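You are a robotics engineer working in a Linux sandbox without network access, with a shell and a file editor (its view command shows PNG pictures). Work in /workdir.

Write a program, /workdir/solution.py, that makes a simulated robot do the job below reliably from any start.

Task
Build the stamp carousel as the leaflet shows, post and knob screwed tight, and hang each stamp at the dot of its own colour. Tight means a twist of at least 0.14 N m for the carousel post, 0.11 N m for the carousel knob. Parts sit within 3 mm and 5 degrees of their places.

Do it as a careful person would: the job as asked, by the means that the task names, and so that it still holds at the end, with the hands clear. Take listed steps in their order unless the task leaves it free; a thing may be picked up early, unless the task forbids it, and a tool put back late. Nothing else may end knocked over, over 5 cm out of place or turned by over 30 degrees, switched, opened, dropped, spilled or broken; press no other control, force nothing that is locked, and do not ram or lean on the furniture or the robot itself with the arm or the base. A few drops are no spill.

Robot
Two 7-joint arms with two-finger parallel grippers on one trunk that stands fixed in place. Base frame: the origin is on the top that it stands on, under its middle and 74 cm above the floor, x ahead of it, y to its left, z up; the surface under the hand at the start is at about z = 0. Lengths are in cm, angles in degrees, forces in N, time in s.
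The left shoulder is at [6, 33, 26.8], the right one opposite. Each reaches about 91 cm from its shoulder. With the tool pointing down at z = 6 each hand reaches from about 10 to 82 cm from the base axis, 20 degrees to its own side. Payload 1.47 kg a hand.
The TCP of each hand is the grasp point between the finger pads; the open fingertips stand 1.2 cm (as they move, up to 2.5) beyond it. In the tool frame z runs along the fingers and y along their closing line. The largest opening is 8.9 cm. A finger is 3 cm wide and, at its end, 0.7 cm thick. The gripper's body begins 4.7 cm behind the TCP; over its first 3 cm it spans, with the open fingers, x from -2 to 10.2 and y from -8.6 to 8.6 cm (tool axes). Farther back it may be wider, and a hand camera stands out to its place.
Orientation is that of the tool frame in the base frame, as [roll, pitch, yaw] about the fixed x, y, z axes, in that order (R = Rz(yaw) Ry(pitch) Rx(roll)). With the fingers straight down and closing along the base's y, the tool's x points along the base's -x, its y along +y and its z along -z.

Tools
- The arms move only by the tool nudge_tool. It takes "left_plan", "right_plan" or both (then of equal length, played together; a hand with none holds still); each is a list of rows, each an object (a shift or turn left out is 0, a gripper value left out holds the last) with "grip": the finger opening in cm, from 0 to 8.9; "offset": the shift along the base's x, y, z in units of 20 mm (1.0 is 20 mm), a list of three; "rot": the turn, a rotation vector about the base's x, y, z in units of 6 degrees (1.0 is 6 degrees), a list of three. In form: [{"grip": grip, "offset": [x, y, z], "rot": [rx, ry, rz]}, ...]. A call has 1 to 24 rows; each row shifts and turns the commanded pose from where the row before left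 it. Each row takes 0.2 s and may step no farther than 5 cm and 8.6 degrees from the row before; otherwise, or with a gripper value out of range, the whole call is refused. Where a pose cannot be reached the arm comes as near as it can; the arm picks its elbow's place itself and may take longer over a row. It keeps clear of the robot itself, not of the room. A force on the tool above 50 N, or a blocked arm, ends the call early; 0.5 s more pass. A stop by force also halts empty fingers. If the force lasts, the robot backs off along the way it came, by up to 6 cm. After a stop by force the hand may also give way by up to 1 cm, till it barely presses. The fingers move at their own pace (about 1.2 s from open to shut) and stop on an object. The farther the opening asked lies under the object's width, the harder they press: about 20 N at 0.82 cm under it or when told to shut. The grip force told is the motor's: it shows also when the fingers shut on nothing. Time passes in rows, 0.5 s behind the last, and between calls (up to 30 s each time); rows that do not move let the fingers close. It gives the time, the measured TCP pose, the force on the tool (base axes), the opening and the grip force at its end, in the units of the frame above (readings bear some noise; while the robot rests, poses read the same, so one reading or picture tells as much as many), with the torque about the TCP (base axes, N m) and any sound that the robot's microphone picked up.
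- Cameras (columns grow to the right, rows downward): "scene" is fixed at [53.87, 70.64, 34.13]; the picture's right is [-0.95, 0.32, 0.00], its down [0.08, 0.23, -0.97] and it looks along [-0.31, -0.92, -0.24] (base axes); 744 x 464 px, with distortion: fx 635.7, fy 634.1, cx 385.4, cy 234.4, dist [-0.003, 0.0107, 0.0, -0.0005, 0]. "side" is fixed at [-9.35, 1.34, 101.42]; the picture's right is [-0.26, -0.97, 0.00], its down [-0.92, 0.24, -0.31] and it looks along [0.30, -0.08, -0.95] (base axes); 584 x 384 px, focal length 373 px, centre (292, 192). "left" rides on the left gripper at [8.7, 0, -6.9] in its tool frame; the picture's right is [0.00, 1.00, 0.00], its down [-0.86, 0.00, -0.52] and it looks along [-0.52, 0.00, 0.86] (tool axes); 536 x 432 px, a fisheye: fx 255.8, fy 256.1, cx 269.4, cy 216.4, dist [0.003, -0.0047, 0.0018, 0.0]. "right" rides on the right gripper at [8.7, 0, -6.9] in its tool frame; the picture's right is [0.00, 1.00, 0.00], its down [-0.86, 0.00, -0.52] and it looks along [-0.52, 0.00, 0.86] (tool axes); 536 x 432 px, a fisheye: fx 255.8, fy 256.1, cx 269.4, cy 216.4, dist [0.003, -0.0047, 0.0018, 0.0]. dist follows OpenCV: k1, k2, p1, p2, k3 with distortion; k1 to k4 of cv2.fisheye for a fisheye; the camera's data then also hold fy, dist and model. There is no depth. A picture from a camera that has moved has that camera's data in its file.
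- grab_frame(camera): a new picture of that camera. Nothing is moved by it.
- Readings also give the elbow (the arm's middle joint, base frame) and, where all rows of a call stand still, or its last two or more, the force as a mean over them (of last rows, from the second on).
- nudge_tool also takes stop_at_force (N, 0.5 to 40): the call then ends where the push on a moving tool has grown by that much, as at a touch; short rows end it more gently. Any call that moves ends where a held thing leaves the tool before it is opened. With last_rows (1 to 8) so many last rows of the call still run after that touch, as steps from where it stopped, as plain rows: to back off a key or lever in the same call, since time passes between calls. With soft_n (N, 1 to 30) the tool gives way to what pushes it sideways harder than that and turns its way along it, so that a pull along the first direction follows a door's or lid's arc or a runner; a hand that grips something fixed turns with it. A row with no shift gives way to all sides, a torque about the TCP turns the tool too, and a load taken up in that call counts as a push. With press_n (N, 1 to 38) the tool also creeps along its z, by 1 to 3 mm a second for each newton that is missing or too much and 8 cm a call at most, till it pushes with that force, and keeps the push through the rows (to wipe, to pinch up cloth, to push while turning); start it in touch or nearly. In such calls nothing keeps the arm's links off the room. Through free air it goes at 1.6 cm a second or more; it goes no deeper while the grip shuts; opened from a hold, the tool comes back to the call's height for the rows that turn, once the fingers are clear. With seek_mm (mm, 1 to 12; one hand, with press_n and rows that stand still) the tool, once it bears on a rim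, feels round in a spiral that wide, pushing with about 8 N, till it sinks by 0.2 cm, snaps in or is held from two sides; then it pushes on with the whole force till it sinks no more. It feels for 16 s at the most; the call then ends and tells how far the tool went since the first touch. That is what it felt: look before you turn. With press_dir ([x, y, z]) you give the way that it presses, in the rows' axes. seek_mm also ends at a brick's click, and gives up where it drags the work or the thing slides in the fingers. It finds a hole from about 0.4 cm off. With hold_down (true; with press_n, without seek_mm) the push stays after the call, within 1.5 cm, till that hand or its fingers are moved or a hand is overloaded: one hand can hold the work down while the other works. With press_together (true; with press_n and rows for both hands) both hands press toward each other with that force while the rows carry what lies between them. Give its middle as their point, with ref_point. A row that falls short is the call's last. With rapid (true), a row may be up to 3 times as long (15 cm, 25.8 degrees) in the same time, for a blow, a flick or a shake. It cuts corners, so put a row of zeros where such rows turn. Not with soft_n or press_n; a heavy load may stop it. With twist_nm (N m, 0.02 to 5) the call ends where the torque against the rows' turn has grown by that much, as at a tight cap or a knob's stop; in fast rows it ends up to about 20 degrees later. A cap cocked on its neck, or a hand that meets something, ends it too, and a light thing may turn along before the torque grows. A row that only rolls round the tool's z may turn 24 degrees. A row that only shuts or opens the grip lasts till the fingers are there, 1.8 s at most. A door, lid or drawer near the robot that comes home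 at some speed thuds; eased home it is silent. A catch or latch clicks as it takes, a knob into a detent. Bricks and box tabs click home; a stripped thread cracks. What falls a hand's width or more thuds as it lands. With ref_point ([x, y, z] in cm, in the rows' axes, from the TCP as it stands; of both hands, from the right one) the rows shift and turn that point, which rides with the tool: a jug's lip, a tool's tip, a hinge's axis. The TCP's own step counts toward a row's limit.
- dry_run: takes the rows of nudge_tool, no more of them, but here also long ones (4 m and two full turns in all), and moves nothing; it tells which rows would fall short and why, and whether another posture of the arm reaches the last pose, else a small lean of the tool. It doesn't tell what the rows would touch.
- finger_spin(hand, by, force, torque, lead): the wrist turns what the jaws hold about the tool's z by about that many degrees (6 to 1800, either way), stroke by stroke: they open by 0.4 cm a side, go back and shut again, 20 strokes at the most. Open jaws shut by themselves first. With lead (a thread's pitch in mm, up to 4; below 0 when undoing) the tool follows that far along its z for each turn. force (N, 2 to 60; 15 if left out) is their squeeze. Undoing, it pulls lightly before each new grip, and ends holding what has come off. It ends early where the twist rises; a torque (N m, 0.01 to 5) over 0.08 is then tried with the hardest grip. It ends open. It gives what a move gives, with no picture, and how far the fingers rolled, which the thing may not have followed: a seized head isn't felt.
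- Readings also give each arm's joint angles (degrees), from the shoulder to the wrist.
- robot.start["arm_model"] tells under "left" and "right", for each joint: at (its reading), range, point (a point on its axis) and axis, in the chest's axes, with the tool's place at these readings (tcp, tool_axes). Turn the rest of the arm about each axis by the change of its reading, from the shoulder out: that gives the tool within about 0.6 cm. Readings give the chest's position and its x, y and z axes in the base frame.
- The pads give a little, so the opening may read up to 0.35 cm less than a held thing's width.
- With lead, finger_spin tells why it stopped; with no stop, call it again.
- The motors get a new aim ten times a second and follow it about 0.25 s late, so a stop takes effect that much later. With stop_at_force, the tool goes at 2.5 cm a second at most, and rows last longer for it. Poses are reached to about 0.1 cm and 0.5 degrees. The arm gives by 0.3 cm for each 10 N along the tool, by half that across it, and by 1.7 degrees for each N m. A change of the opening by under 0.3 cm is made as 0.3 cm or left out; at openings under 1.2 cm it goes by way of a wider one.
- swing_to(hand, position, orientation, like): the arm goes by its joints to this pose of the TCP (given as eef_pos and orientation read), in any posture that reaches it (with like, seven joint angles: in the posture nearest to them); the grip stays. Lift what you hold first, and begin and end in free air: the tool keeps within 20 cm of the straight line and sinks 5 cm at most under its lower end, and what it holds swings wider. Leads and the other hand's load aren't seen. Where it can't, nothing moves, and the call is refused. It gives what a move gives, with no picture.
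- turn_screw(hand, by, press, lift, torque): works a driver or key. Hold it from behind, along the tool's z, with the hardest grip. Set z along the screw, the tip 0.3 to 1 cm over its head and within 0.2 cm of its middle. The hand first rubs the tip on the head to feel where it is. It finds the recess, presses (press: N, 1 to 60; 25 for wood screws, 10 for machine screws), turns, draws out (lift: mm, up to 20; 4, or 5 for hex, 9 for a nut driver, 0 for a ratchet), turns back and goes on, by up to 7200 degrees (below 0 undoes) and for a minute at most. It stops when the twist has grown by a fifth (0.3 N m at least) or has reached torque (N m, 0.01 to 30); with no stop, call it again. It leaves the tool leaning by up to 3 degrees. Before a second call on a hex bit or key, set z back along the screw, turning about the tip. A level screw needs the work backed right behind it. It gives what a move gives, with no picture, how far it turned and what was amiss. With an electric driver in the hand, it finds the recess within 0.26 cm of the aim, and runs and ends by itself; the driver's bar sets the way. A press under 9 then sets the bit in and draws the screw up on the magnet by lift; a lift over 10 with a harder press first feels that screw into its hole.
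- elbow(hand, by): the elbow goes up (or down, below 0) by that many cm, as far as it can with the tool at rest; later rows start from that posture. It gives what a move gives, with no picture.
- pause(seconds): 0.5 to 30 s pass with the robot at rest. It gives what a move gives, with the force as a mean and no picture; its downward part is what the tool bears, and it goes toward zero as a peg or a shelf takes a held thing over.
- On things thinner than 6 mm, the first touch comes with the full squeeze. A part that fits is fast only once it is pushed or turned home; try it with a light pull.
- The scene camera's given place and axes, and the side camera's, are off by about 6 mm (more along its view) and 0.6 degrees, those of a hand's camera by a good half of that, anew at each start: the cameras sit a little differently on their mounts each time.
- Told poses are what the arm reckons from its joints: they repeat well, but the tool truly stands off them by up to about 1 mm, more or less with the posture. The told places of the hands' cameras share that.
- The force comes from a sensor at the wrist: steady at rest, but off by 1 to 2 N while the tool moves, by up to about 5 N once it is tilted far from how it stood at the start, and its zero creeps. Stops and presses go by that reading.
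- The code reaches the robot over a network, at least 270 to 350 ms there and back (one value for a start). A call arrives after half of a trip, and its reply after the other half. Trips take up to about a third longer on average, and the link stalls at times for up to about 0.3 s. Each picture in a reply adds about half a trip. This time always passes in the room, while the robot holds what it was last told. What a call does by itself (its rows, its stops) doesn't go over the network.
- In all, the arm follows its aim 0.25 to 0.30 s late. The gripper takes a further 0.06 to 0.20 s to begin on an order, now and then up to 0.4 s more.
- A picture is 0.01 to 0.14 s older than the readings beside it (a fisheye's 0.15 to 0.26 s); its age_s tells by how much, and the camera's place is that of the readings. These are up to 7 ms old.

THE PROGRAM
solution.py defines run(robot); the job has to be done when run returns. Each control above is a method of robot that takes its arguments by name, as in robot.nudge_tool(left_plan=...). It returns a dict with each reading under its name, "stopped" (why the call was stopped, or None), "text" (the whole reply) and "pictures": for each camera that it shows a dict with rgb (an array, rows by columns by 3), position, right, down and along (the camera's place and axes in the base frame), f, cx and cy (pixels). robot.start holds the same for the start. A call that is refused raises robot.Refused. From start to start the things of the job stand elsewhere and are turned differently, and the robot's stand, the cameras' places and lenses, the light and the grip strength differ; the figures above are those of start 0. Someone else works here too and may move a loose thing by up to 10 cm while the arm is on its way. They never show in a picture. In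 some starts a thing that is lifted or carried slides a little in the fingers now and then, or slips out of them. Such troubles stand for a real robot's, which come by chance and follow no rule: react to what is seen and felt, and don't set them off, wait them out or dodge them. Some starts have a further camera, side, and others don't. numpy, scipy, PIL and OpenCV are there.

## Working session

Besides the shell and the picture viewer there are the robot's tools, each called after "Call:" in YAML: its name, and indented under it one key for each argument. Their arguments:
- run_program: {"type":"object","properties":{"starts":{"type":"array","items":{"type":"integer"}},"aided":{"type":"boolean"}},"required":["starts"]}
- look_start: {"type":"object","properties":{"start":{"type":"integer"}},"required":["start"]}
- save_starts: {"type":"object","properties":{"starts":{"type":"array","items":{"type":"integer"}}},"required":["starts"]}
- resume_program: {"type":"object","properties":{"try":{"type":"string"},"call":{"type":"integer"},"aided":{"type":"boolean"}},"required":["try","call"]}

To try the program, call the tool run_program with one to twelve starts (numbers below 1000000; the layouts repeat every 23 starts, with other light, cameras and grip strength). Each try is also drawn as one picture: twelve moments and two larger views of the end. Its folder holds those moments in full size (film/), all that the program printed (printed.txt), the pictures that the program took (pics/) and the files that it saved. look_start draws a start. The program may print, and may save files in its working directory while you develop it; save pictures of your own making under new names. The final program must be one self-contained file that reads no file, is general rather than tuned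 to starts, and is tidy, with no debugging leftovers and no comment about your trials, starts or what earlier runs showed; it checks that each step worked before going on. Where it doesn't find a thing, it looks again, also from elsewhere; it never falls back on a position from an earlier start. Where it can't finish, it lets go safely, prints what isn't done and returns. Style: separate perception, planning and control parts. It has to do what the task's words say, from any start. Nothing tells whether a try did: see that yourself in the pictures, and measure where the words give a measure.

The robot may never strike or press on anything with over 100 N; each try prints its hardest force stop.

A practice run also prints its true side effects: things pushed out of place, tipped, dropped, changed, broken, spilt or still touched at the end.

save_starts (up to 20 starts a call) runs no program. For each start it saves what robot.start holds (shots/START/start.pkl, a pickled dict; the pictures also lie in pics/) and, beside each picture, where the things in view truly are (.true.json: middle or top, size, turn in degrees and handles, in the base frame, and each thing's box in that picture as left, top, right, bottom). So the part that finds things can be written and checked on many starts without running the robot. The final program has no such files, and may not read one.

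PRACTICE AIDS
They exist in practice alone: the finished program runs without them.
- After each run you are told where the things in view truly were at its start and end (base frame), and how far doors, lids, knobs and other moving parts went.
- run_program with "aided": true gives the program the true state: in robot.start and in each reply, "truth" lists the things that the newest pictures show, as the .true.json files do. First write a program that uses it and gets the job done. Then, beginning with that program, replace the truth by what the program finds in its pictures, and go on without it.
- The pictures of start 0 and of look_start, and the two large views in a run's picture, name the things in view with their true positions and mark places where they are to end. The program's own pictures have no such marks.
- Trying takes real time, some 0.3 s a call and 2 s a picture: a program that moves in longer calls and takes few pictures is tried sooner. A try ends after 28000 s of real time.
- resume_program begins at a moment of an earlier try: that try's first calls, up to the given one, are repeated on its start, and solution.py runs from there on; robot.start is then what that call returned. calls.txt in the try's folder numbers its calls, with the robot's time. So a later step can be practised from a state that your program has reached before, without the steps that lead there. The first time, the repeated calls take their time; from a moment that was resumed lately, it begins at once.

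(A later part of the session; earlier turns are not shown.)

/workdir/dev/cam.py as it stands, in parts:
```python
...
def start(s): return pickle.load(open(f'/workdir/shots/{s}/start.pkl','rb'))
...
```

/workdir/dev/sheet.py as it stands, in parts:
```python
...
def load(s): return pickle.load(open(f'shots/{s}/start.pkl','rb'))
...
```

View /workdir/v/a.png

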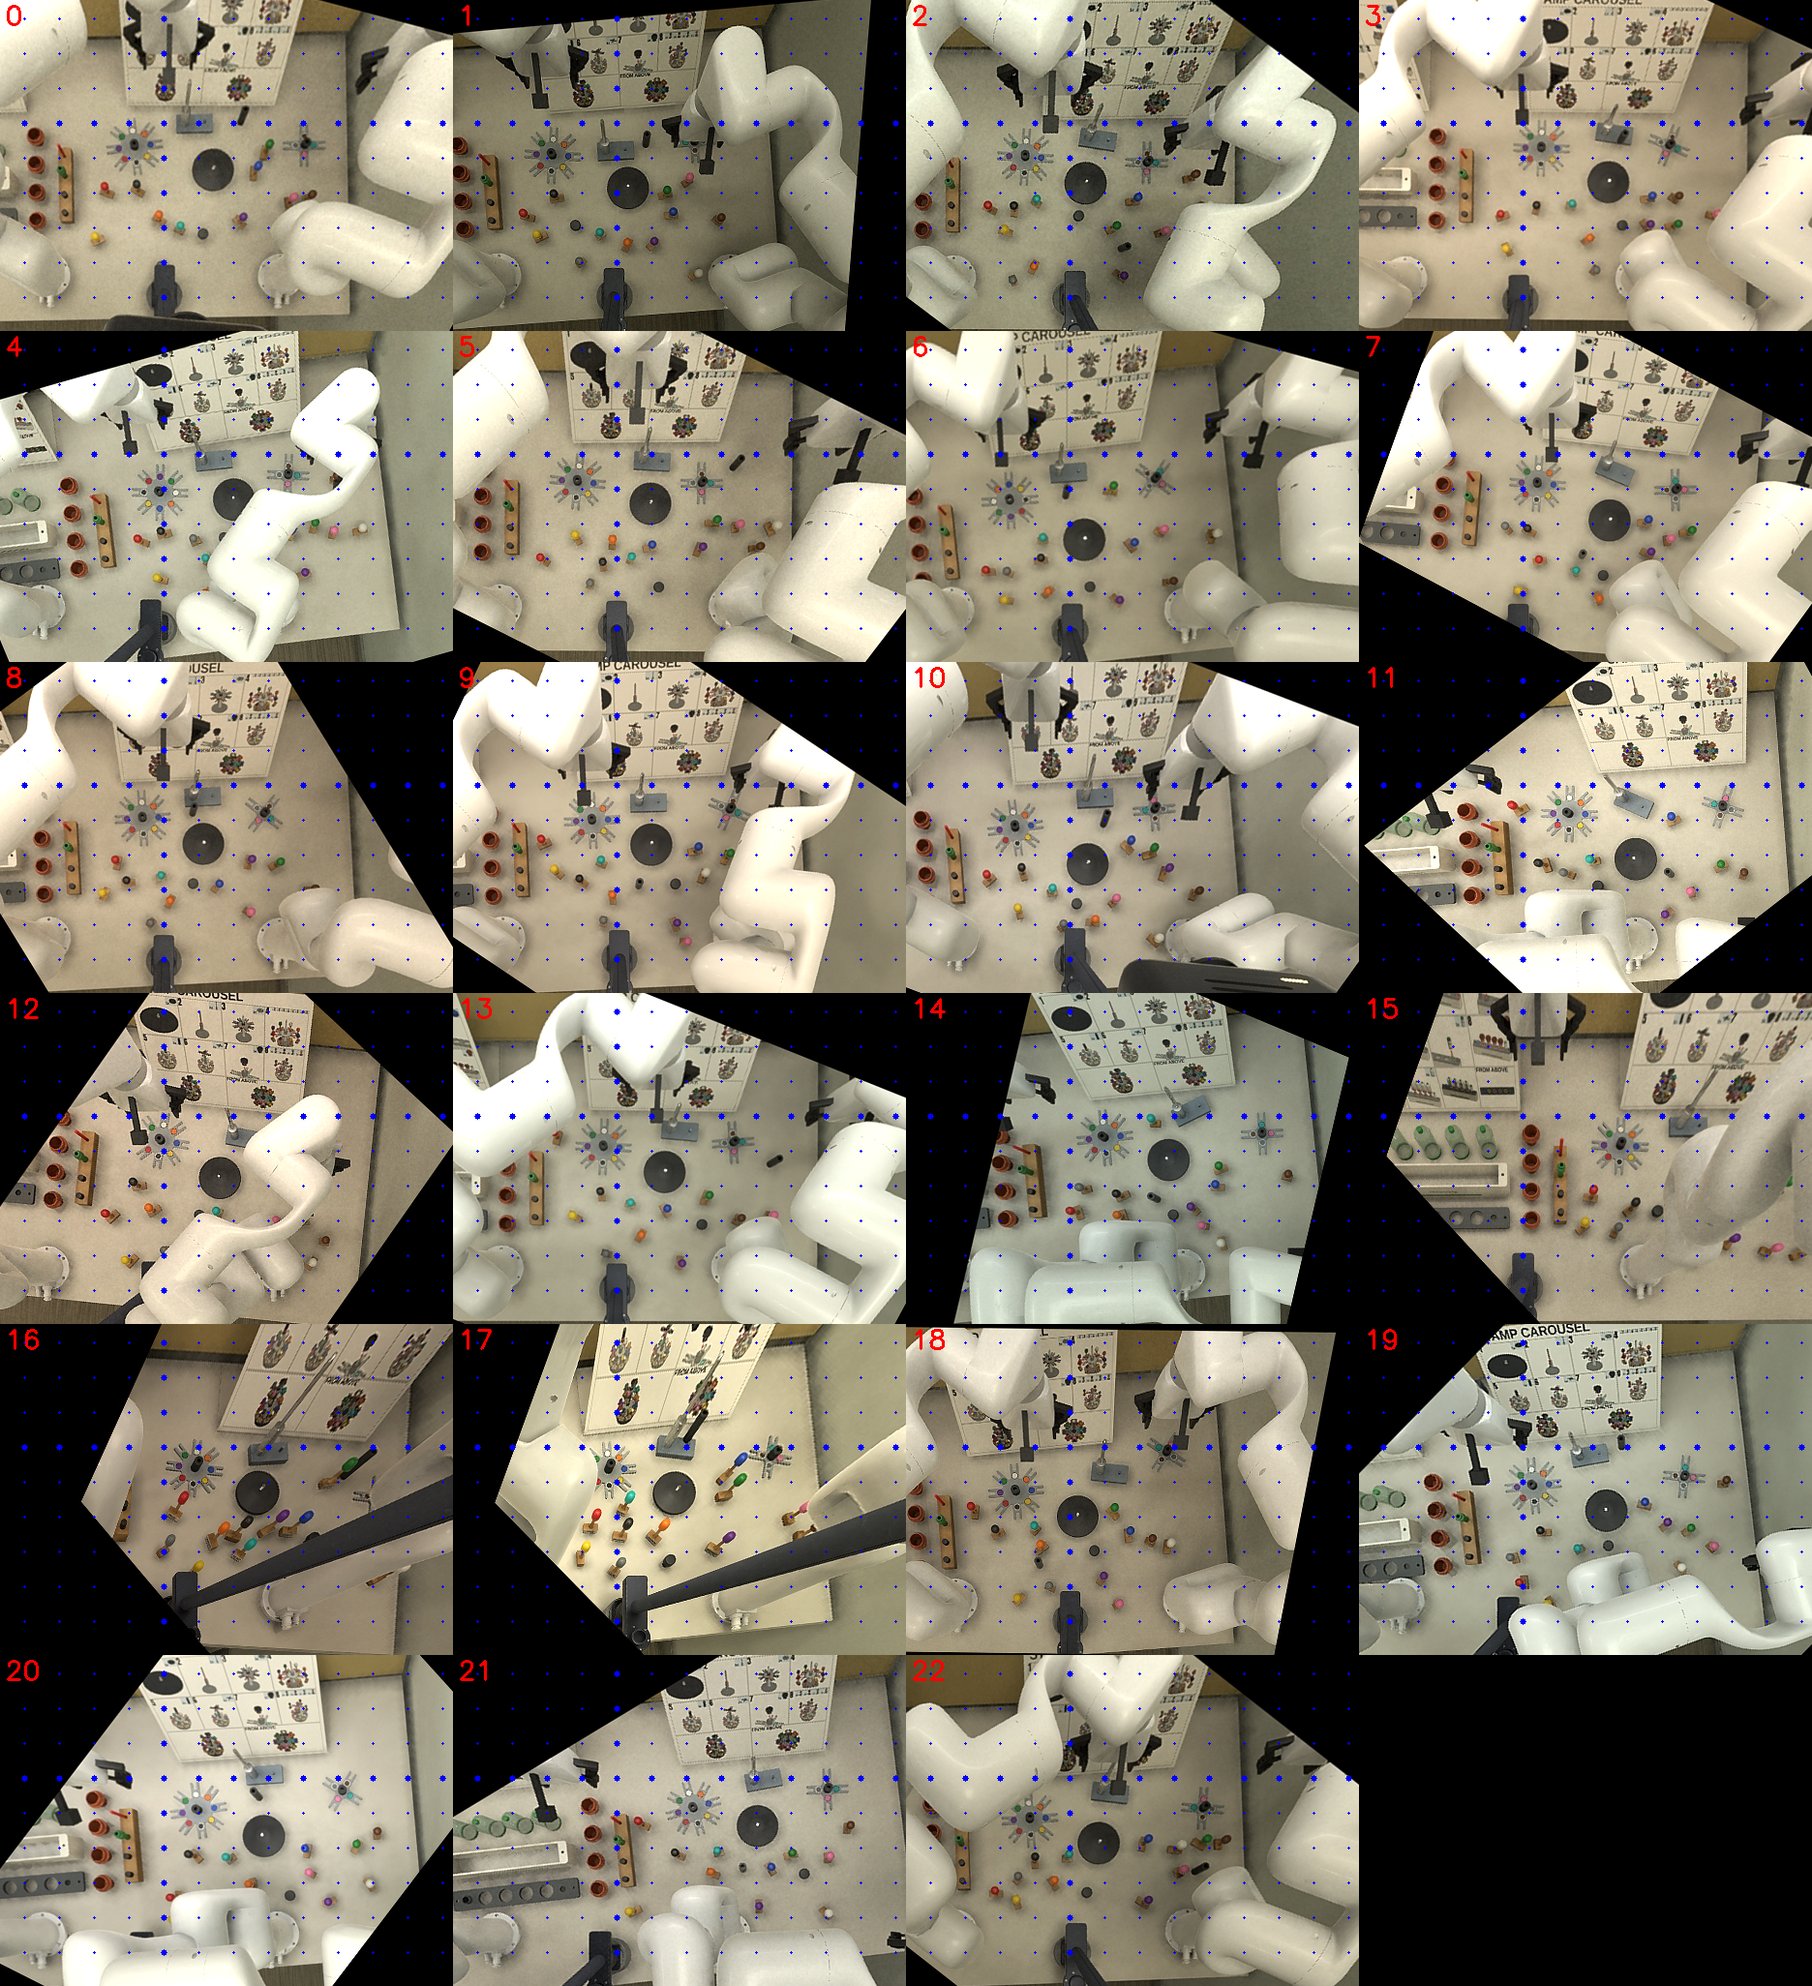

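```bash
cd /workdir
mkdir -p src; cat > dev/build.py <<'E'
import sys,glob
upto=[a for a in sys.argv[1:] if a.isdigit()]
extra=[a for a in sys.argv[1:] if not a.isdigit()]
parts=[f for f in sorted(glob.glob('/workdir/src/[0-9]*.py')) if not upto or int(f.split('/')[-1][:2])<=int(upto[0])]
text='\n\n'.join(open(f).read().rstrip()+'\n' for f in parts+extra)
compile(text,'solution.py','exec')
open('/workdir/solution.py','w').write(text); open('/workdir/dev/sol.py','w').write(text)
print(len(text.splitlines()),'lines')
E
cat > src/00_head.py <<'E'
"""Builds the stamp carousel as its leaflet shows.

Lengths are in cm, angles in degrees and forces in N, all in the base frame
unless a name says otherwise. The file has five parts: the shapes of the kit
and the robot, perception, planning, control, and the job itself.
"""
import itertools
from dataclasses import dataclass, field, replace

import cv2
import numpy as np
from scipy import ndimage
from scipy.optimize import least_squares, linear_sum_assignment
from scipy.spatial.transform import Rotation

UP = np.array([0.0, 0.0, 1.0])


class Trouble(Exception):
    """A step did not work out; the message says what was seen or felt."""


def unit(v):
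    v = np.asarray(v, float)
    return v / np.maximum(np.linalg.norm(v, axis=-1, keepdims=True), 1e-12)


def norm(v):
    return np.linalg.norm(v, axis=-1)


def turn(axis, angle):
    return Rotation.from_rotvec(unit(axis) * angle, degrees=True).as_matrix()


def rotvec(rot):
    return Rotation.from_matrix(rot).as_rotvec(degrees=True)


def heading(angle):
    a = np.radians(angle)
    return np.stack([np.cos(a), np.sin(a), np.zeros_like(a)], -1)


def azimuth(v):
    return float(np.degrees(np.arctan2(v[1], v[0])))


def wrap(angle, period=360.0):
    return (angle + period / 2) % period - period / 2


def angle_between(a, b):
    return float(np.degrees(np.arccos(np.clip(unit(a) @ unit(b), -1, 1))))


@dataclass(frozen=True)
class Pose:
    """A rigid frame: its origin and its axes (the columns of rot)."""
    pos: np.ndarray
    rot: np.ndarray = field(default_factory=lambda: np.eye(3))

    @staticmethod
    def upright(x, y, z=0.0, yaw=0.0):
        return Pose(np.array([x, y, z], float), turn(UP, yaw))

    def __matmul__(self, other):
        return Pose(self.pos + self.rot @ other.pos, self.rot @ other.rot)

    def __call__(self, points):
        return np.asarray(points, float) @ self.rot.T + self.pos

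    def inverse(self):
        return Pose(-self.rot.T @ self.pos, self.rot.T)

    def shifted(self, by):
        return Pose(self.pos + by, self.rot)

    def turned(self, rot, about):
        return Pose(about + rot @ (self.pos - about), rot @ self.rot)

    def toward(self, other, share):
        step = Rotation.from_rotvec(rotvec(other.rot @ self.rot.T) * share, degrees=True)
        return Pose(self.pos + share * (other.pos - self.pos), step.as_matrix() @ self.rot)

    @property
    def axis(self):
        return self.rot[:, 2]

    @property
    def yaw(self):
        return azimuth(self.rot[:, 0])

    @property
    def tilt(self):
        return angle_between(self.axis, UP)
E
cat > src/12_robot.py <<'E'
# Capsules round the links of the left arm, from its shoulder with all joints
# at zero: link, two ends, radius. The right arm is its mirror image.
LINK_CAPSULES = [
    (0, (0, 0, -25), (0, 0, -11), 4.8), (1, (0, 0, -10), (0, 3, -1), 4.9),
    (2, (0, -7, 0), (0, -7, 11.5), 4.9), (2, (0, -3.5, 11.5), (0, 0, 11.5), 4.8),
    (2, (0, 0, 15), (0, 0, 19), 4.8), (3, (1, 0, 22), (5.25, -2.5, 29.3), 4.7),
    (4, (5.25, 7, 29.3), (-2.5, 7, 38.5), 4.7), (4, (-2.5, 3.5, 38.5), (-2.5, 0, 38.5), 4.7),
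    (4, (-2.5, 0, 42), (-2.5, 0, 49), 4.7), (5, (-2.5, 1, 51), (-2.5, 6, 62), 3.9),
    (6, (-2.5, 5, 63.5), (-2.5, -2, 63.5), 4.3), (6, (-6.3, 0, 63.5), (-10.1, 0, 63.5), 4.3),
    (6, (-10.1, 0, 67), (-10.1, 0, 70.5), 4.4)]
MAST_CAPSULES = [((0, 0, 1), (0, 0, 6), 4.9), ((5.3, 0, 10.5), (-7, 0, 10.5), 3.0),
                 ((0, 0, 11), (-19, 0, 85), 2.3)]
HEADROOM = 75.0
TOOL_DOWN = np.diag([-1.0, 1.0, -1.0])
CAMERA_AT = np.array([8.7, 0.0, -6.9])
CAMERA_LEAN = 31.0
WIDE_OPEN = 8.9


def beads(a, b, radius, spacing=3.0):
    """Spheres (x, y, z, radius) that fill a capsule."""
    count = int(np.ceil(norm(np.subtract(b, a)) / spacing)) + 1
    return np.column_stack([np.linspace(a, b, count), np.full(count, radius)])


def fingertip(gap):
    """How far the fingertips stand beyond the TCP at this opening."""
    return np.sqrt(5.5 ** 2 - (gap / 2 - 0.9) ** 2) - 3.0


def hand_spheres(gap):
    """Spheres round the gripper and its camera, in the tool frame."""
    tip, half = fingertip(gap), gap / 2
    side = [(x, half + 0.4, tip - back, 0.5) for x in (-1.1, 0, 1.1) for back in (0.5, 1.6, 2.8)]
    side += [(x, half + 1.2, tip - 4.6, 1.0) for x in (-0.7, 0.7)]
    side += [(0, half + 2.7, tip - 6.1, 1.0), (0, 4.7 + 0.34 * gap, -4.5 - 0.25 * gap, 1.0),
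             (0, 3.1, -6.8, 2.3), (0, 2.4, -10, 2.9), (0, 1.5, -13.3, 3.6)]
    middle = [(0, 0, -6.8, 2.3), (0, 0, -10, 2.9), (-4.4, 0, -9.8, 2.1), (-4.4, 0, -11.4, 2.1),
              (9.2, 0, -8.5, 2.1), (6.8, 0, -10.4, 1.0), (4.8, 0, -11.9, 1.0)]
    return np.vstack([side, np.multiply(side, (1, -1, 1, 1)), middle])


def placed(spheres, pose):
    return np.column_stack([pose(spheres[:, :3]), spheres[:, 3]])
E
cat > src/50_kin.py <<'E'
# =============================================================================
# Planning
# =============================================================================

class Chain:
    """Kinematics of one arm; every method works on many postures at once."""

    def __init__(self, model, chest):
        points, axes = np.array(model["point"], float), unit(model["axis"])
        tcp, tool = np.array(model["tcp"], float), np.array(model["tool_axes"], float)
        for i, reading in enumerate(model["at"]):
            back = turn(axes[i], -reading)
            points[i + 1:] = (points[i + 1:] - points[i]) @ back.T + points[i]
            axes[i + 1:] = axes[i + 1:] @ back.T
            tcp, tool = back @ (tcp - points[i]) + points[i], tool @ back.T
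        self.points, self.axes, self.tcp = points + chest, axes, tcp + chest
        self.tool = Rotation.from_matrix(tool.T).as_matrix()
        self.low, self.high = np.array(model["range"], float).T
        self.shoulder = self.points[0]
        self._skew = np.array([np.cross(np.eye(3), axis) for axis in axes])
        mirror = np.array([1, np.sign(self.shoulder[1]), 1])
        parts = [(link, beads(self.shoulder + mirror * a, self.shoulder + mirror * b, radius))
                 for link, a, b, radius in LINK_CAPSULES]
        self.sphere_link = np.concatenate([[link] * len(s) for link, s in parts])
        self.spheres = np.vstack([s for _, s in parts])

    def _links(self, q):
        q = np.radians(np.atleast_2d(q))
        rot, pos = np.empty((len(q), 8, 3, 3)), np.zeros((len(q), 8, 3))
        rot[:, 0] = np.eye(3)
        for i, k in enumerate(self._skew):
            a = q[:, i, None, None]
            rot[:, i + 1] = rot[:, i] @ (np.eye(3) + np.sin(a) * k + (1 - np.cos(a)) * (k @ k))
            pos[:, i + 1] = pos[:, i] + (rot[:, i] - rot[:, i + 1]) @ self.points[i]
        return rot, pos

    def pose(self, q):
        rot, pos = self._links(q)
        return Pose(rot[0, 7] @ self.tcp + pos[0, 7], rot[0, 7] @ self.tool)

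    def bodies(self, q, tool_spheres):
        """Centres of the links' spheres and of the tool's spheres."""
        rot, pos = self._links(q)
        link = self.sphere_link
        arm = np.einsum("nkij,kj->nki", rot[:, link], self.spheres[:, :3]) + pos[:, link]
        local = tool_spheres[:, :3] @ self.tool.T + self.tcp
        return arm, local @ rot[:, 7].transpose(0, 2, 1) + pos[:, 7, None]

    def solve(self, q, pos, rot, rounds=24):
        """Postures near q that put the tool at (pos, rot), and which of them truly do."""
        q, lever = np.array(np.atleast_2d(q), float), 20.0
        for left in range(rounds, -1, -1):
            link_rot, link_pos = self._links(q)
            tcp = link_rot[:, 7] @ self.tcp + link_pos[:, 7]
            off = rot @ (link_rot[:, 7] @ self.tool).transpose(0, 2, 1)
            twist = Rotation.from_matrix(off).as_rotvec()
            error = np.hstack([pos - tcp, lever * twist])
            if left == 0 or norm(error).max() < 0.01:
                break
            axes = np.einsum("nkij,kj->nki", link_rot[:, :7], self.axes)
            pivots = np.einsum("nkij,kj->nki", link_rot[:, :7], self.points) + link_pos[:, :7]
            jac = np.concatenate([np.cross(axes, tcp[:, None] - pivots), lever * axes], 2)
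            gram = jac.transpose(0, 2, 1) @ jac + 0.5 * np.eye(6)
            step = (jac @ np.linalg.solve(gram, error[..., None]))[..., 0]
            step *= np.minimum(1, 0.6 / np.abs(step).max(1, keepdims=True).clip(1e-9))
            q = wrap(q + np.degrees(step))
        return q, norm(error) < 0.05

    def slack(self, q):
        """Degrees between each posture and the nearest end of a joint's range."""
        return np.minimum(q - self.low, self.high - q).min(-1)

    def seeds(self, target, count, rng):
        """Varied elbow-up postures that face the target."""
        sign = self.axes[0, 2]
        bearing = azimuth(target - self.shoulder)
        swivel = rng.uniform(-110, 110, count)
        flipped = rng.random(count) < 0.3
        return wrap(np.column_stack([
            sign * bearing + swivel, rng.uniform(-45, 45, count), -swivel,
            rng.uniform(70, 160, count), np.where(flipped, 180, 0) + rng.uniform(-50, 50, count),
            np.where(flipped, -1, 1) * rng.uniform(15, 80, count), rng.uniform(-180, 180, count)]))
E
cat > src/52_world.py <<'E'
class Obstacles:
    """Distances from points to the room and to the things that stand in it."""

    def __init__(self, room, cylinders, spheres):
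        self.room = room
        self.cylinders = np.reshape(cylinders, (-1, 5))
        self.spheres = np.vstack([spheres] + [beads(*capsule, 2.0) for capsule in MAST_CAPSULES])

    def to_room(self, points):
        return self.room.distance(points)

    def to_robot(self, points):
        return sphere_distance(points, self.spheres)

    def to_things(self, points):
        """The table and the parts, each a stack of upright cylinders (x, y, low, high, radius)."""
        distance = points[..., 2].copy()
        near = distance < 32.0
        if len(self.cylinders) and near.any():
            p, c = points[near][:, None], self.cylinders
            out = np.hypot(p[..., 0] - c[:, 0], p[..., 1] - c[:, 1]) - c[:, 4]
            over = np.maximum(c[:, 2] - p[..., 2], p[..., 2] - c[:, 3])
            each = np.hypot(out.clip(0), over.clip(0)) + np.maximum(out, over).clip(None, 0)
            distance[near] = np.minimum(distance[near], each.min(1))
        return distance


def sphere_distance(points, spheres):
    """Distance from each point to the nearest of the spheres."""
    squared = (points ** 2).sum(-1)[..., None] - 2 * points @ spheres[:, :3].T + (spheres[:, :3] ** 2).sum(1)
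    return (np.sqrt(squared.clip(0)) - spheres[:, 3]).min(-1)


class Planner:
    """Finds postures and ways for one arm among given obstacles.

    All clearances are counted beyond the margins below, so zero is just acceptable.
    """
    ROOM_MARGIN = 1.5
    ROBOT_MARGIN = 0.8
    THING_MARGIN = 0.3
    JOINT_MARGIN = 7.0

    def __init__(self, chain, obstacles, tool_spheres, rng):
        self.chain, self.obstacles, self.tool, self.rng = chain, obstacles, tool_spheres, rng

    def _outer_clearance(self, centres, radii, table):
        things = self.obstacles.to_things(centres) - radii - self.THING_MARGIN
        if not table:
            things = np.where(things + radii + self.THING_MARGIN < centres[..., 2], things, np.inf)
        return np.minimum.reduce([
            things, self.obstacles.to_room(centres) - radii - self.ROOM_MARGIN,
            self.obstacles.to_robot(centres) - radii - self.ROBOT_MARGIN]).min(-1)

    def tool_clearance(self, poses):
        """Clearance of the hand alone, which needs no posture."""
        centres = np.array([pose(self.tool[:, :3]) for pose in poses])
        column = self.chain.spheres[self.chain.sphere_link == 0]
        own = (sphere_distance(centres, column) - self.tool[:, 3]).min(-1) - self.ROBOT_MARGIN
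        return np.minimum(own, self._outer_clearance(centres, self.tool[:, 3], table=False))

    def clearance(self, q, table=True):
        """Clearance of whole postures; table=False lets the hand come down to the table."""
        link, radii = self.chain.sphere_link, self.chain.spheres[:, 3]
        arm, tool = self.chain.bodies(q, self.tool)
        moving = link >= 2
        result = np.minimum(self._outer_clearance(arm[:, moving], radii[moving], True),
                            self._outer_clearance(tool, self.tool[:, 3], table))
        for near, far, far_radii in ((link <= 4, tool, self.tool[:, 3]),
                                     (link <= 2, arm[:, link >= 5], radii[link >= 5])):
            a = arm[:, near]
            squared = ((a ** 2).sum(-1)[:, :, None] + (far ** 2).sum(-1)[:, None]
                       - 2 * a @ far.transpose(0, 2, 1))
            apart = np.sqrt(squared.clip(0)) - radii[near, None] - far_radii
            result = np.minimum(result, apart.min((1, 2)) - self.ROBOT_MARGIN)
        return result

    def postures(self, poses, now, count=40):
        """Postures for poses[0] from which the tool can go straight on through the other poses.

        Returns (cost, posture) pairs, the best first.
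        """
        q = np.vstack([now, self.chain.seeds(poses[0].pos, count, self.rng)])
        first, good = self.chain.solve(q, poses[0].pos, poses[0].rot)
        first = first[good & (self.chain.slack(first) > self.JOINT_MARGIN)]
        q, room, slack = first, np.full(len(first), 5.0), self.chain.slack(first)
        strain = np.zeros(len(first))
        for pose, length in walk(poses):
            if not len(q):
                return []
            before = q
            q, good = self.chain.solve(q, pose.pos, pose.rot, rounds=6)
            room = np.minimum(room, self.clearance(q, table=False))
            slack = np.minimum(slack, self.chain.slack(q))
            strain = np.maximum(strain, np.abs(q - before).max(1) / max(length, 1.0))
            good &= (room > 0) & (slack > self.JOINT_MARGIN) & (strain < 9.0)
            first, q, room, slack, strain = (a[good] for a in (first, q, room, slack, strain))
        if not len(q):
            return []
        elbow = self.chain.bodies(first, self.tool)[0][:, self.chain.sphere_link >= 2]
        radii = self.chain.spheres[self.chain.sphere_link >= 2, 3]
        elbow_room = (np.minimum(self.obstacles.to_room(elbow), self.obstacles.to_robot(elbow)) - radii).min(1)
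        cost = (joint_distance(first, now) / 150 + (6 - elbow_room).clip(0) / 2 + (25 - slack).clip(0) / 12
                + (2 - room).clip(0) / 2 + strain / 6 + (np.abs(first[:, 1]) - 55).clip(0) / 20
                + (np.abs(first[:, 4]) - 80).clip(0) / 60)
        return [(cost[i], first[i]) for i in np.argsort(cost)]

    def _leg_is_clear(self, a, b, least):
        """Whether a swing keeps its distance; near its ends it needs no more than they have."""
        count = int(joint_distance(a, b) / 2.0) + 3
        q = np.linspace(a, b, count)
        clear = self.clearance(q)
        travelled = np.linspace(0, joint_distance(a, b), count)
        wanted = np.minimum.reduce([np.full(count, least), clear[0] - 0.2 + travelled / 12,
                                    clear[-1] - 0.2 + travelled[::-1] / 12])
        return bool((clear >= wanted).all())

    def _raised(self, q, by):
        pose = self.chain.pose(q)
        higher, good = self.chain.solve(q, pose.pos + by * UP, pose.rot)
        fits = good[0] and self.chain.slack(higher[0]) > 2 and self.clearance(higher)[0] > 0.5
        return higher[0] if fits else q

    def way(self, start, goal, least=1.5):
        """Postures to swing through from start to goal, or None."""
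        for rise in (0, 6, 12, 20):
            route = [start, self._raised(start, rise), self._raised(goal, rise), goal]
            if all(self._leg_is_clear(a, b, least) for a, b in zip(route, route[1:])):
                return self._shortened(route, least)
        trees = [[[start]], [[goal]]]
        low = np.maximum(self.chain.low + 5, np.minimum(start, goal) - 50)
        high = np.minimum(self.chain.high - 5, np.maximum(start, goal) + 50)
        samples = self.rng.uniform(low, high, (600, 7))
        for sample in samples[self.clearance(samples) > least + 1][:250]:
            joined = []
            for tree in trees:
                branch = min(tree, key=lambda branch: joint_distance(branch[-1], sample))
                reach = min(1.0, 70.0 / joint_distance(branch[-1], sample))
                for q in (sample, branch[-1] + reach / 2 * (sample - branch[-1])):
                    if self.clearance(q)[0] > least and self._leg_is_clear(branch[-1], q, least):
                        tree.append(branch + [q])
                        joined += [tree[-1]] if q is sample else []
                        break
            if len(joined) == 2:
                return self._shortened(joined[0] + joined[1][-2::-1], least)
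        return None

    def _shortened(self, route, least):
        result, i = [], 0
        while i < len(route) - 1:
            i = next(j for j in range(len(route) - 1, i, -1)
                     if j == i + 1 or self._leg_is_clear(route[i], route[j], least))
            result.append(route[i])
        return result


def joint_distance(a, b):
    return norm((a - b) * np.array([1.0, 1.0, 0.8, 0.9, 0.6, 0.6, 0.3]))


def pose_distance(a, b):
    """Length of a straight move, with six degrees counted as one centimetre."""
    return max(norm(a.pos - b.pos), norm(rotvec(a.rot @ b.rot.T)) / 6)


def walk(poses, spacing=2.5):
    """Closely spaced poses along straight moves, each with the length of its step."""
    yield poses[0], 0.0
    for a, b in zip(poses, poses[1:]):
        count = max(1, int(np.ceil(pose_distance(a, b) / spacing)))
        for i in range(1, count + 1):
            yield a.toward(b, i / count), pose_distance(a, b) / count


def tool_rotation(camera_side, lean=0.0):
    """Fingers down with the camera toward that azimuth; a positive lean lifts the camera."""
    return turn(UP, camera_side - 180) @ turn((0, 1, 0), lean) @ TOOL_DOWN
E
cat > dev/exp1.py <<'E'
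import pickle
class FixedRoom:
    def distance(self,p):
        leaf=np.maximum((54.7-p[...,0])*.866+p[...,2]*.5,p[...,2]-28)
        return np.minimum.reduce([p[...,1]+53,73-p[...,0],HEADROOM-p[...,2],leaf])
class X:
    def __init__(s,robot,h='right'):
        s.r=robot; s.st=robot.start; s.h=h; s.rng=np.random.default_rng(0); s.log=[]
        s.K={k:Chain(AM[k],np.array(s.st['chest position'])) for k in('left','right')}
        s.cmd=s.pose(); s.cyl=[(49.4,-5.8,0,19.3,1.2),(25,-15,0,7,28)]; s.load=np.zeros((0,4))
    def pose(s): return Pose(np.array(s.st[s.h+'_eef_pos']),Rotation.from_euler('xyz',s.st[s.h+'_orientation'],degrees=True).as_matrix())
    def q(s,h=None): return np.array(s.st[(h or s.h)+'_joint angles'])
    def show(s,tag):
        t=s.st;h=s.h; e=s.pose()
        print(tag,'t',t['clock'],t[h+'_eef_pos'],'err',(e.pos-s.cmd.pos).round(2),rotvec(e.rot@s.cmd.rot.T).round(1),'F',t[h+'_contact_force'],'M',t[h+'_moment'],'gap',t[h+'_finger_gap'],t[h+'_finger_force'],s.q().round(),t['stopped'] or '',{k:v for k,v in t.items() if not k.startswith(('left_','right_','chest','clock','text','stopped','pictures','truth','right joints','left joints'))} or '')
    def planner(s,cyl=None):
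        o='left' if s.h=='right' else 'right'; a,t=s.K[o].bodies(s.q(o),hand_spheres(8.9))
        sp=np.vstack([np.c_[a[0],s.K[o].spheres[:,3]],np.c_[t[0],hand_spheres(8.9)[:,3]]])
        return Planner(s.K[s.h],Obstacles(FixedRoom(),s.cyl if cyl is None else cyl,sp),np.vstack([hand_spheres(s.st[s.h+'_finger_gap']),s.load]),s.rng)
    def swing(s,q):
        p=s.K[s.h].pose(q); s.st=s.r.swing_to(hand=s.h,position=p.pos.tolist(),orientation=Rotation.from_matrix(p.rot).as_euler('xyz',degrees=True).tolist(),like=q.tolist()); s.cmd=p; s.show('swing')
    def goto(s,*poses):
        P=s.planner([]).postures(list(poses),s.q())
        for c,q in P[:5]:
            w=s.planner().way(s.q(),q)
            if w: break
        for q in w: s.swing(q)
    def line(s,goal,step=2.,grip=None,tag='line',**kw):
        d=goal.pos-s.cmd.pos; w=rotvec(goal.rot@s.cmd.rot.T); n=int(min(24,max(1,np.ceil(norm(d)/step),np.ceil(norm(w)/6))))
        row={'offset':(d/n/2).tolist(),'rot':(w/n/6).tolist()}
        if grip is not None: row['grip']=grip
        s.st=s.r.nudge_tool(**{s.h+'_plan':[row]*n},**kw); s.cmd=goal; s.show(tag)
        if s.st['stopped'] or 'press_n' in kw: s.cmd=s.pose()
    def fine(s,goal,n=2):
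        for _ in range(n):
            e=s.pose(); s.line(Pose(s.cmd.pos+goal.pos-e.pos,goal.rot@e.rot.T@s.cmd.rot),tag='fine'); e=s.pose(); print('    left',(e.pos-goal.pos).round(2),rotvec(e.rot@goal.rot.T).round(1))
    def grip(s,g): s.st=s.r.nudge_tool(**{s.h+'_plan':[{'grip':g}]}); s.show('grip')
    def pause(s,t=.5): s.st=s.r.pause(seconds=t); s.show('pause')
    def shot(s,tag,cams=None):
        s.log.append((tag,s.st,[s.r.grab_frame(camera=c)['pictures'][c] for c in (cams or [s.h])])); pickle.dump(s.log,open('log.pkl','wb'))
    def view(s,pt,d,side,lean):
        R=tool_rotation(side,lean); return Pose(np.array(pt)-R@np.array([-.515,0,.857])*d-R@CAMERA_AT,R)
E
python3 -c "
import pickle; print('AM =',repr(pickle.load(open('shots/0/start.pkl','rb'))['arm_model']))" > dev/am.py
cat > dev/e.py <<'E'
def run(robot):
    L=X(robot,'left'); L.goto(Pose(np.array([35,35,30.]),tool_rotation(150)))
    x=X(robot); x.st=L.st
    x.goto(x.view([18,-11.3,1.5],15,20,-15)); x.shot('knob')
    x.goto(x.view([19,-4.3,3],14,-27,-15)); x.shot('teal')
    x.grip(3.5)
    top=Pose(np.array([49.4,-5.8,26.]),tool_rotation(90))
    x.goto(top); x.shot('post')
    x.fine(top,3)
    for s in (140,200,260):
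        x.goto(Pose(top.pos,tool_rotation(s))); x.shot('post')
    x.goto(x.view([49.4,-5.8,12],22,180,-30)); x.shot('post')
    for s in (90,200):
        x.goto(Pose(np.array([36.2,-13.7,14]),tool_rotation(s))); x.shot('foot')
E
python3 dev/build.py dev/am.py dev/exp1.py dev/e.py
```

```text
468 lines
```

Call:
run_program:
  starts: [0]

```text
start 0: the program ran to its end; ended at 54 s after 25 calls; force stops 0; side effects: none; picture: runs/006_start0/film.png
truly, at the start (base frame, cm): carousel foot middle [36.2, -13.7, 1.4], turned -167.0 degrees; spacer tube middle [50.0, -21.6, 3.1], turned 51.0 degrees; large fork disc middle [42.9, 8.7, 1.1], turned -83.0 degrees; black knob stamp middle [30.0, 7.7, 3.4], turned 59.0 degrees; yellow knob stamp middle [15.8, 18.9, 3.4], turned -64.0 degrees; blue knob stamp middle [35.1, -25.2, 3.4], turned -2.0 degrees; orange knob stamp middle [21.8, 1.6, 3.4], turned -119.0 degrees; white knob stamp middle [20.0, -36.1, 3.4], turned -61.0 degrees; green knob stamp middle [41.0, -28.3, 3.4], turned -12.0 degrees; purple knob stamp middle [21.3, -21.3, 3.4], turned -135.0 degrees; red knob stamp middle [29.3, 16.4, 3.4], turned 70.0 degrees; small fork disc middle [43.5, -39.8, 1.1], turned -89.0 degrees; pink knob stamp middle [27.0, -35.1, 3.1], turned 7.0 degrees; teal knob stamp middle [19.0, -4.3, 3.1], turned 63.0 degrees; brown knob stamp middle [27.7, -40.1, 3.1], turned -174.0 degrees; grey knob stamp middle [8.2, 1.1, 3.1], turned -20.0 degrees
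truly, at the end (base frame, cm): carousel foot middle [36.2, -13.7, 1.4], turned -167.0 degrees; spacer tube middle [50.0, -21.6, 3.1], turned 51.0 degrees; large fork disc middle [42.9, 8.7, 1.1], turned -83.0 degrees; black knob stamp middle [30.0, 7.7, 3.4], turned 59.0 degrees; yellow knob stamp middle [15.8, 18.9, 3.4], turned -64.0 degrees; blue knob stamp middle [35.1, -25.2, 3.4], turned -2.0 degrees; orange knob stamp middle [21.8, 1.6, 3.4], turned -119.0 degrees; white knob stamp middle [20.0, -36.1, 3.4], turned -61.0 degrees; green knob stamp middle [41.0, -28.3, 3.4], turned -12.0 degrees; purple knob stamp middle [21.3, -21.3, 3.4], turned -135.0 degrees; red knob stamp middle [29.3, 16.4, 3.4], turned 70.0 degrees; small fork disc middle [43.5, -39.8, 1.1], turned -89.0 degrees; pink knob stamp middle [27.0, -35.1, 3.1], turned 7.0 degrees; teal knob stamp middle [19.0, -4.3, 3.1], turned 63.0 degrees; brown knob stamp middle [27.7, -40.1, 3.1], turned -174.0 degrees; grey knob stamp middle [8.2, 1.1, 3.1], turned -20.0 degrees
wing t 12.7 [18.93, -4.26, 14.29] err [ 0.04 -0.01 -0.02] [-0.2 -0.1 -0.1] F [0.6, 0.1, -0.6] M [-0.01, 0.12, 0.0] gap 8.89 0.0 [ 25. -26.  31. 153.  33.  57.  60.]  
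swing t 14.2 [18.88, -4.28, 8.3] err [-0.01 -0.03 -0.01] [-0.2 -0.1  0.1] F [0.4, 0.3, -0.2] M [-0.05, 0.06, 0.02] gap 8.89 0.1 [ 25. -15.  35. 157.  36.  43.  58.]  
grip t 16.6 [18.9, -4.3, 8.3] err [ 0.01 -0.05 -0.01] [-0.2 -0.1  0.1] F [0.2, 0.5, 0.0] M [-0.07, 0.03, 0.01] gap 3.53 0.0 [ 25. -15.  35. 157.  36.  43.  58.]  
swing t 20.0 [49.49, -5.8, 25.99] err [ 0.09  0.   -0.01] [ 0.   0.2 -0.2] F [0.2, 0.3, -0.4] M [-0.05, 0.03, 0.0] gap 3.53 0.0 [ 15.   8.  18. 103.  -2.  70. -56.]  
fine t 21.6 [49.33, -5.73, 25.94] err [ 0.02  0.07 -0.07] [-0.2 -0.1  0. ] F [0.2, 0.6, -0.3] M [-0.09, 0.04, 0.0] gap 3.53 0.2 [ 15.   7.  18. 104.  -3.  70. -56.]  
    left [-0.07  0.07 -0.06] [-0.2 -0.3  0.2]
fine t 22.8 [49.41, -5.89, 26.11] err [ 0.03 -0.02  0.04] [-0.2  0.1  0.2] F [0.1, 0.2, -0.1] M [-0.04, 0.03, 0.0] gap 3.53 0.1 [ 15.   7.  18. 103.  -2.  70. -56.]  
    left [ 0.01 -0.09  0.11] [-0.   0.2  0.2]
fine t 24.0 [49.31, -5.79, 25.95] err [-0.06 -0.01 -0.01] [ 0.2  0.1 -0.1] F [0.3, 0.0, 0.0] M [-0.01, 0.07, 0.0] gap 3.53 0.1 [ 15.   7.  18. 104.  -2.  70. -56.]  
    left [-0.09  0.01 -0.05] [ 0.4 -0.  -0.3]
swing t 26.1 [49.42, -5.8, 25.99] err [ 0.02 -0.   -0.01] [ 0.2 -0.1 -0.2] F [0.1, 0.0, -0.6] M [-0.01, 0.03, 0.0] gap 3.53 0.1 [  12.    7.   21.  103.   -3.   70. -106.]  
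swing t 28.9 [49.41, -5.85, 32.05] err [ 0.01 -0.05  0.05] [ 0.1 -0.2  0.1] F [0.6, 0.0, -0.2] M [-0.01, 0.1, 0.0] gap 3.53 0.0 [ -34.   21.   79.   93.  -21.   83. -153.]  
swing t 30.3 [49.4, -5.84, 26.01] err [-0.   -0.04  0.01] [-0.1 -0.  -0.1] F [0.1, 0.2, -0.1] M [-0.02, 0.03, 0.0] gap 3.53 0.0 [ -34.   23.   78.  102.  -23.   74. -151.]  
swing t 37.5 [49.4, -5.79, 26.0] err [0.   0.01 0.  ] [ 0.1 -0.  -0.1] F [0.3, -0.1, -0.3] M [0.01, 0.05, -0.01] gap 3.53 0.1 [  1.   8.  33. 103.  -5.  70. 136.]  
swing t 44.1 [41.17, -5.82, 20.98] err [ 0.02 -0.02 -0.06] [ 0.1 -0.  -0.1] F [0.0, -0.1, 0.0] M [0.02, 0.02, 0.0] gap 3.53 0.0 [  22.  -17.   22.  145.  -28.   32. -115.]  
swing t 46.9 [36.2, -13.7, 13.93] err [ 0.    0.   -0.07] [ 0.2 -0.  -0.2] F [0.3, 0.1, -0.4] M [-0.02, 0.05, -0.01] gap 3.53 0.0 [ 24. -14.   8. 147.   3.  47. -60.]  
swing t 52.9 [36.24, -13.71, 13.97] err [ 0.04 -0.01 -0.03] [0.1 0.1 0.2] F [0.0, 0.2, -0.2] M [-0.03, 0.01, -0.01] gap 3.53 0.0 [-45. -48.  72. 143.  50.  67. 153.]
```

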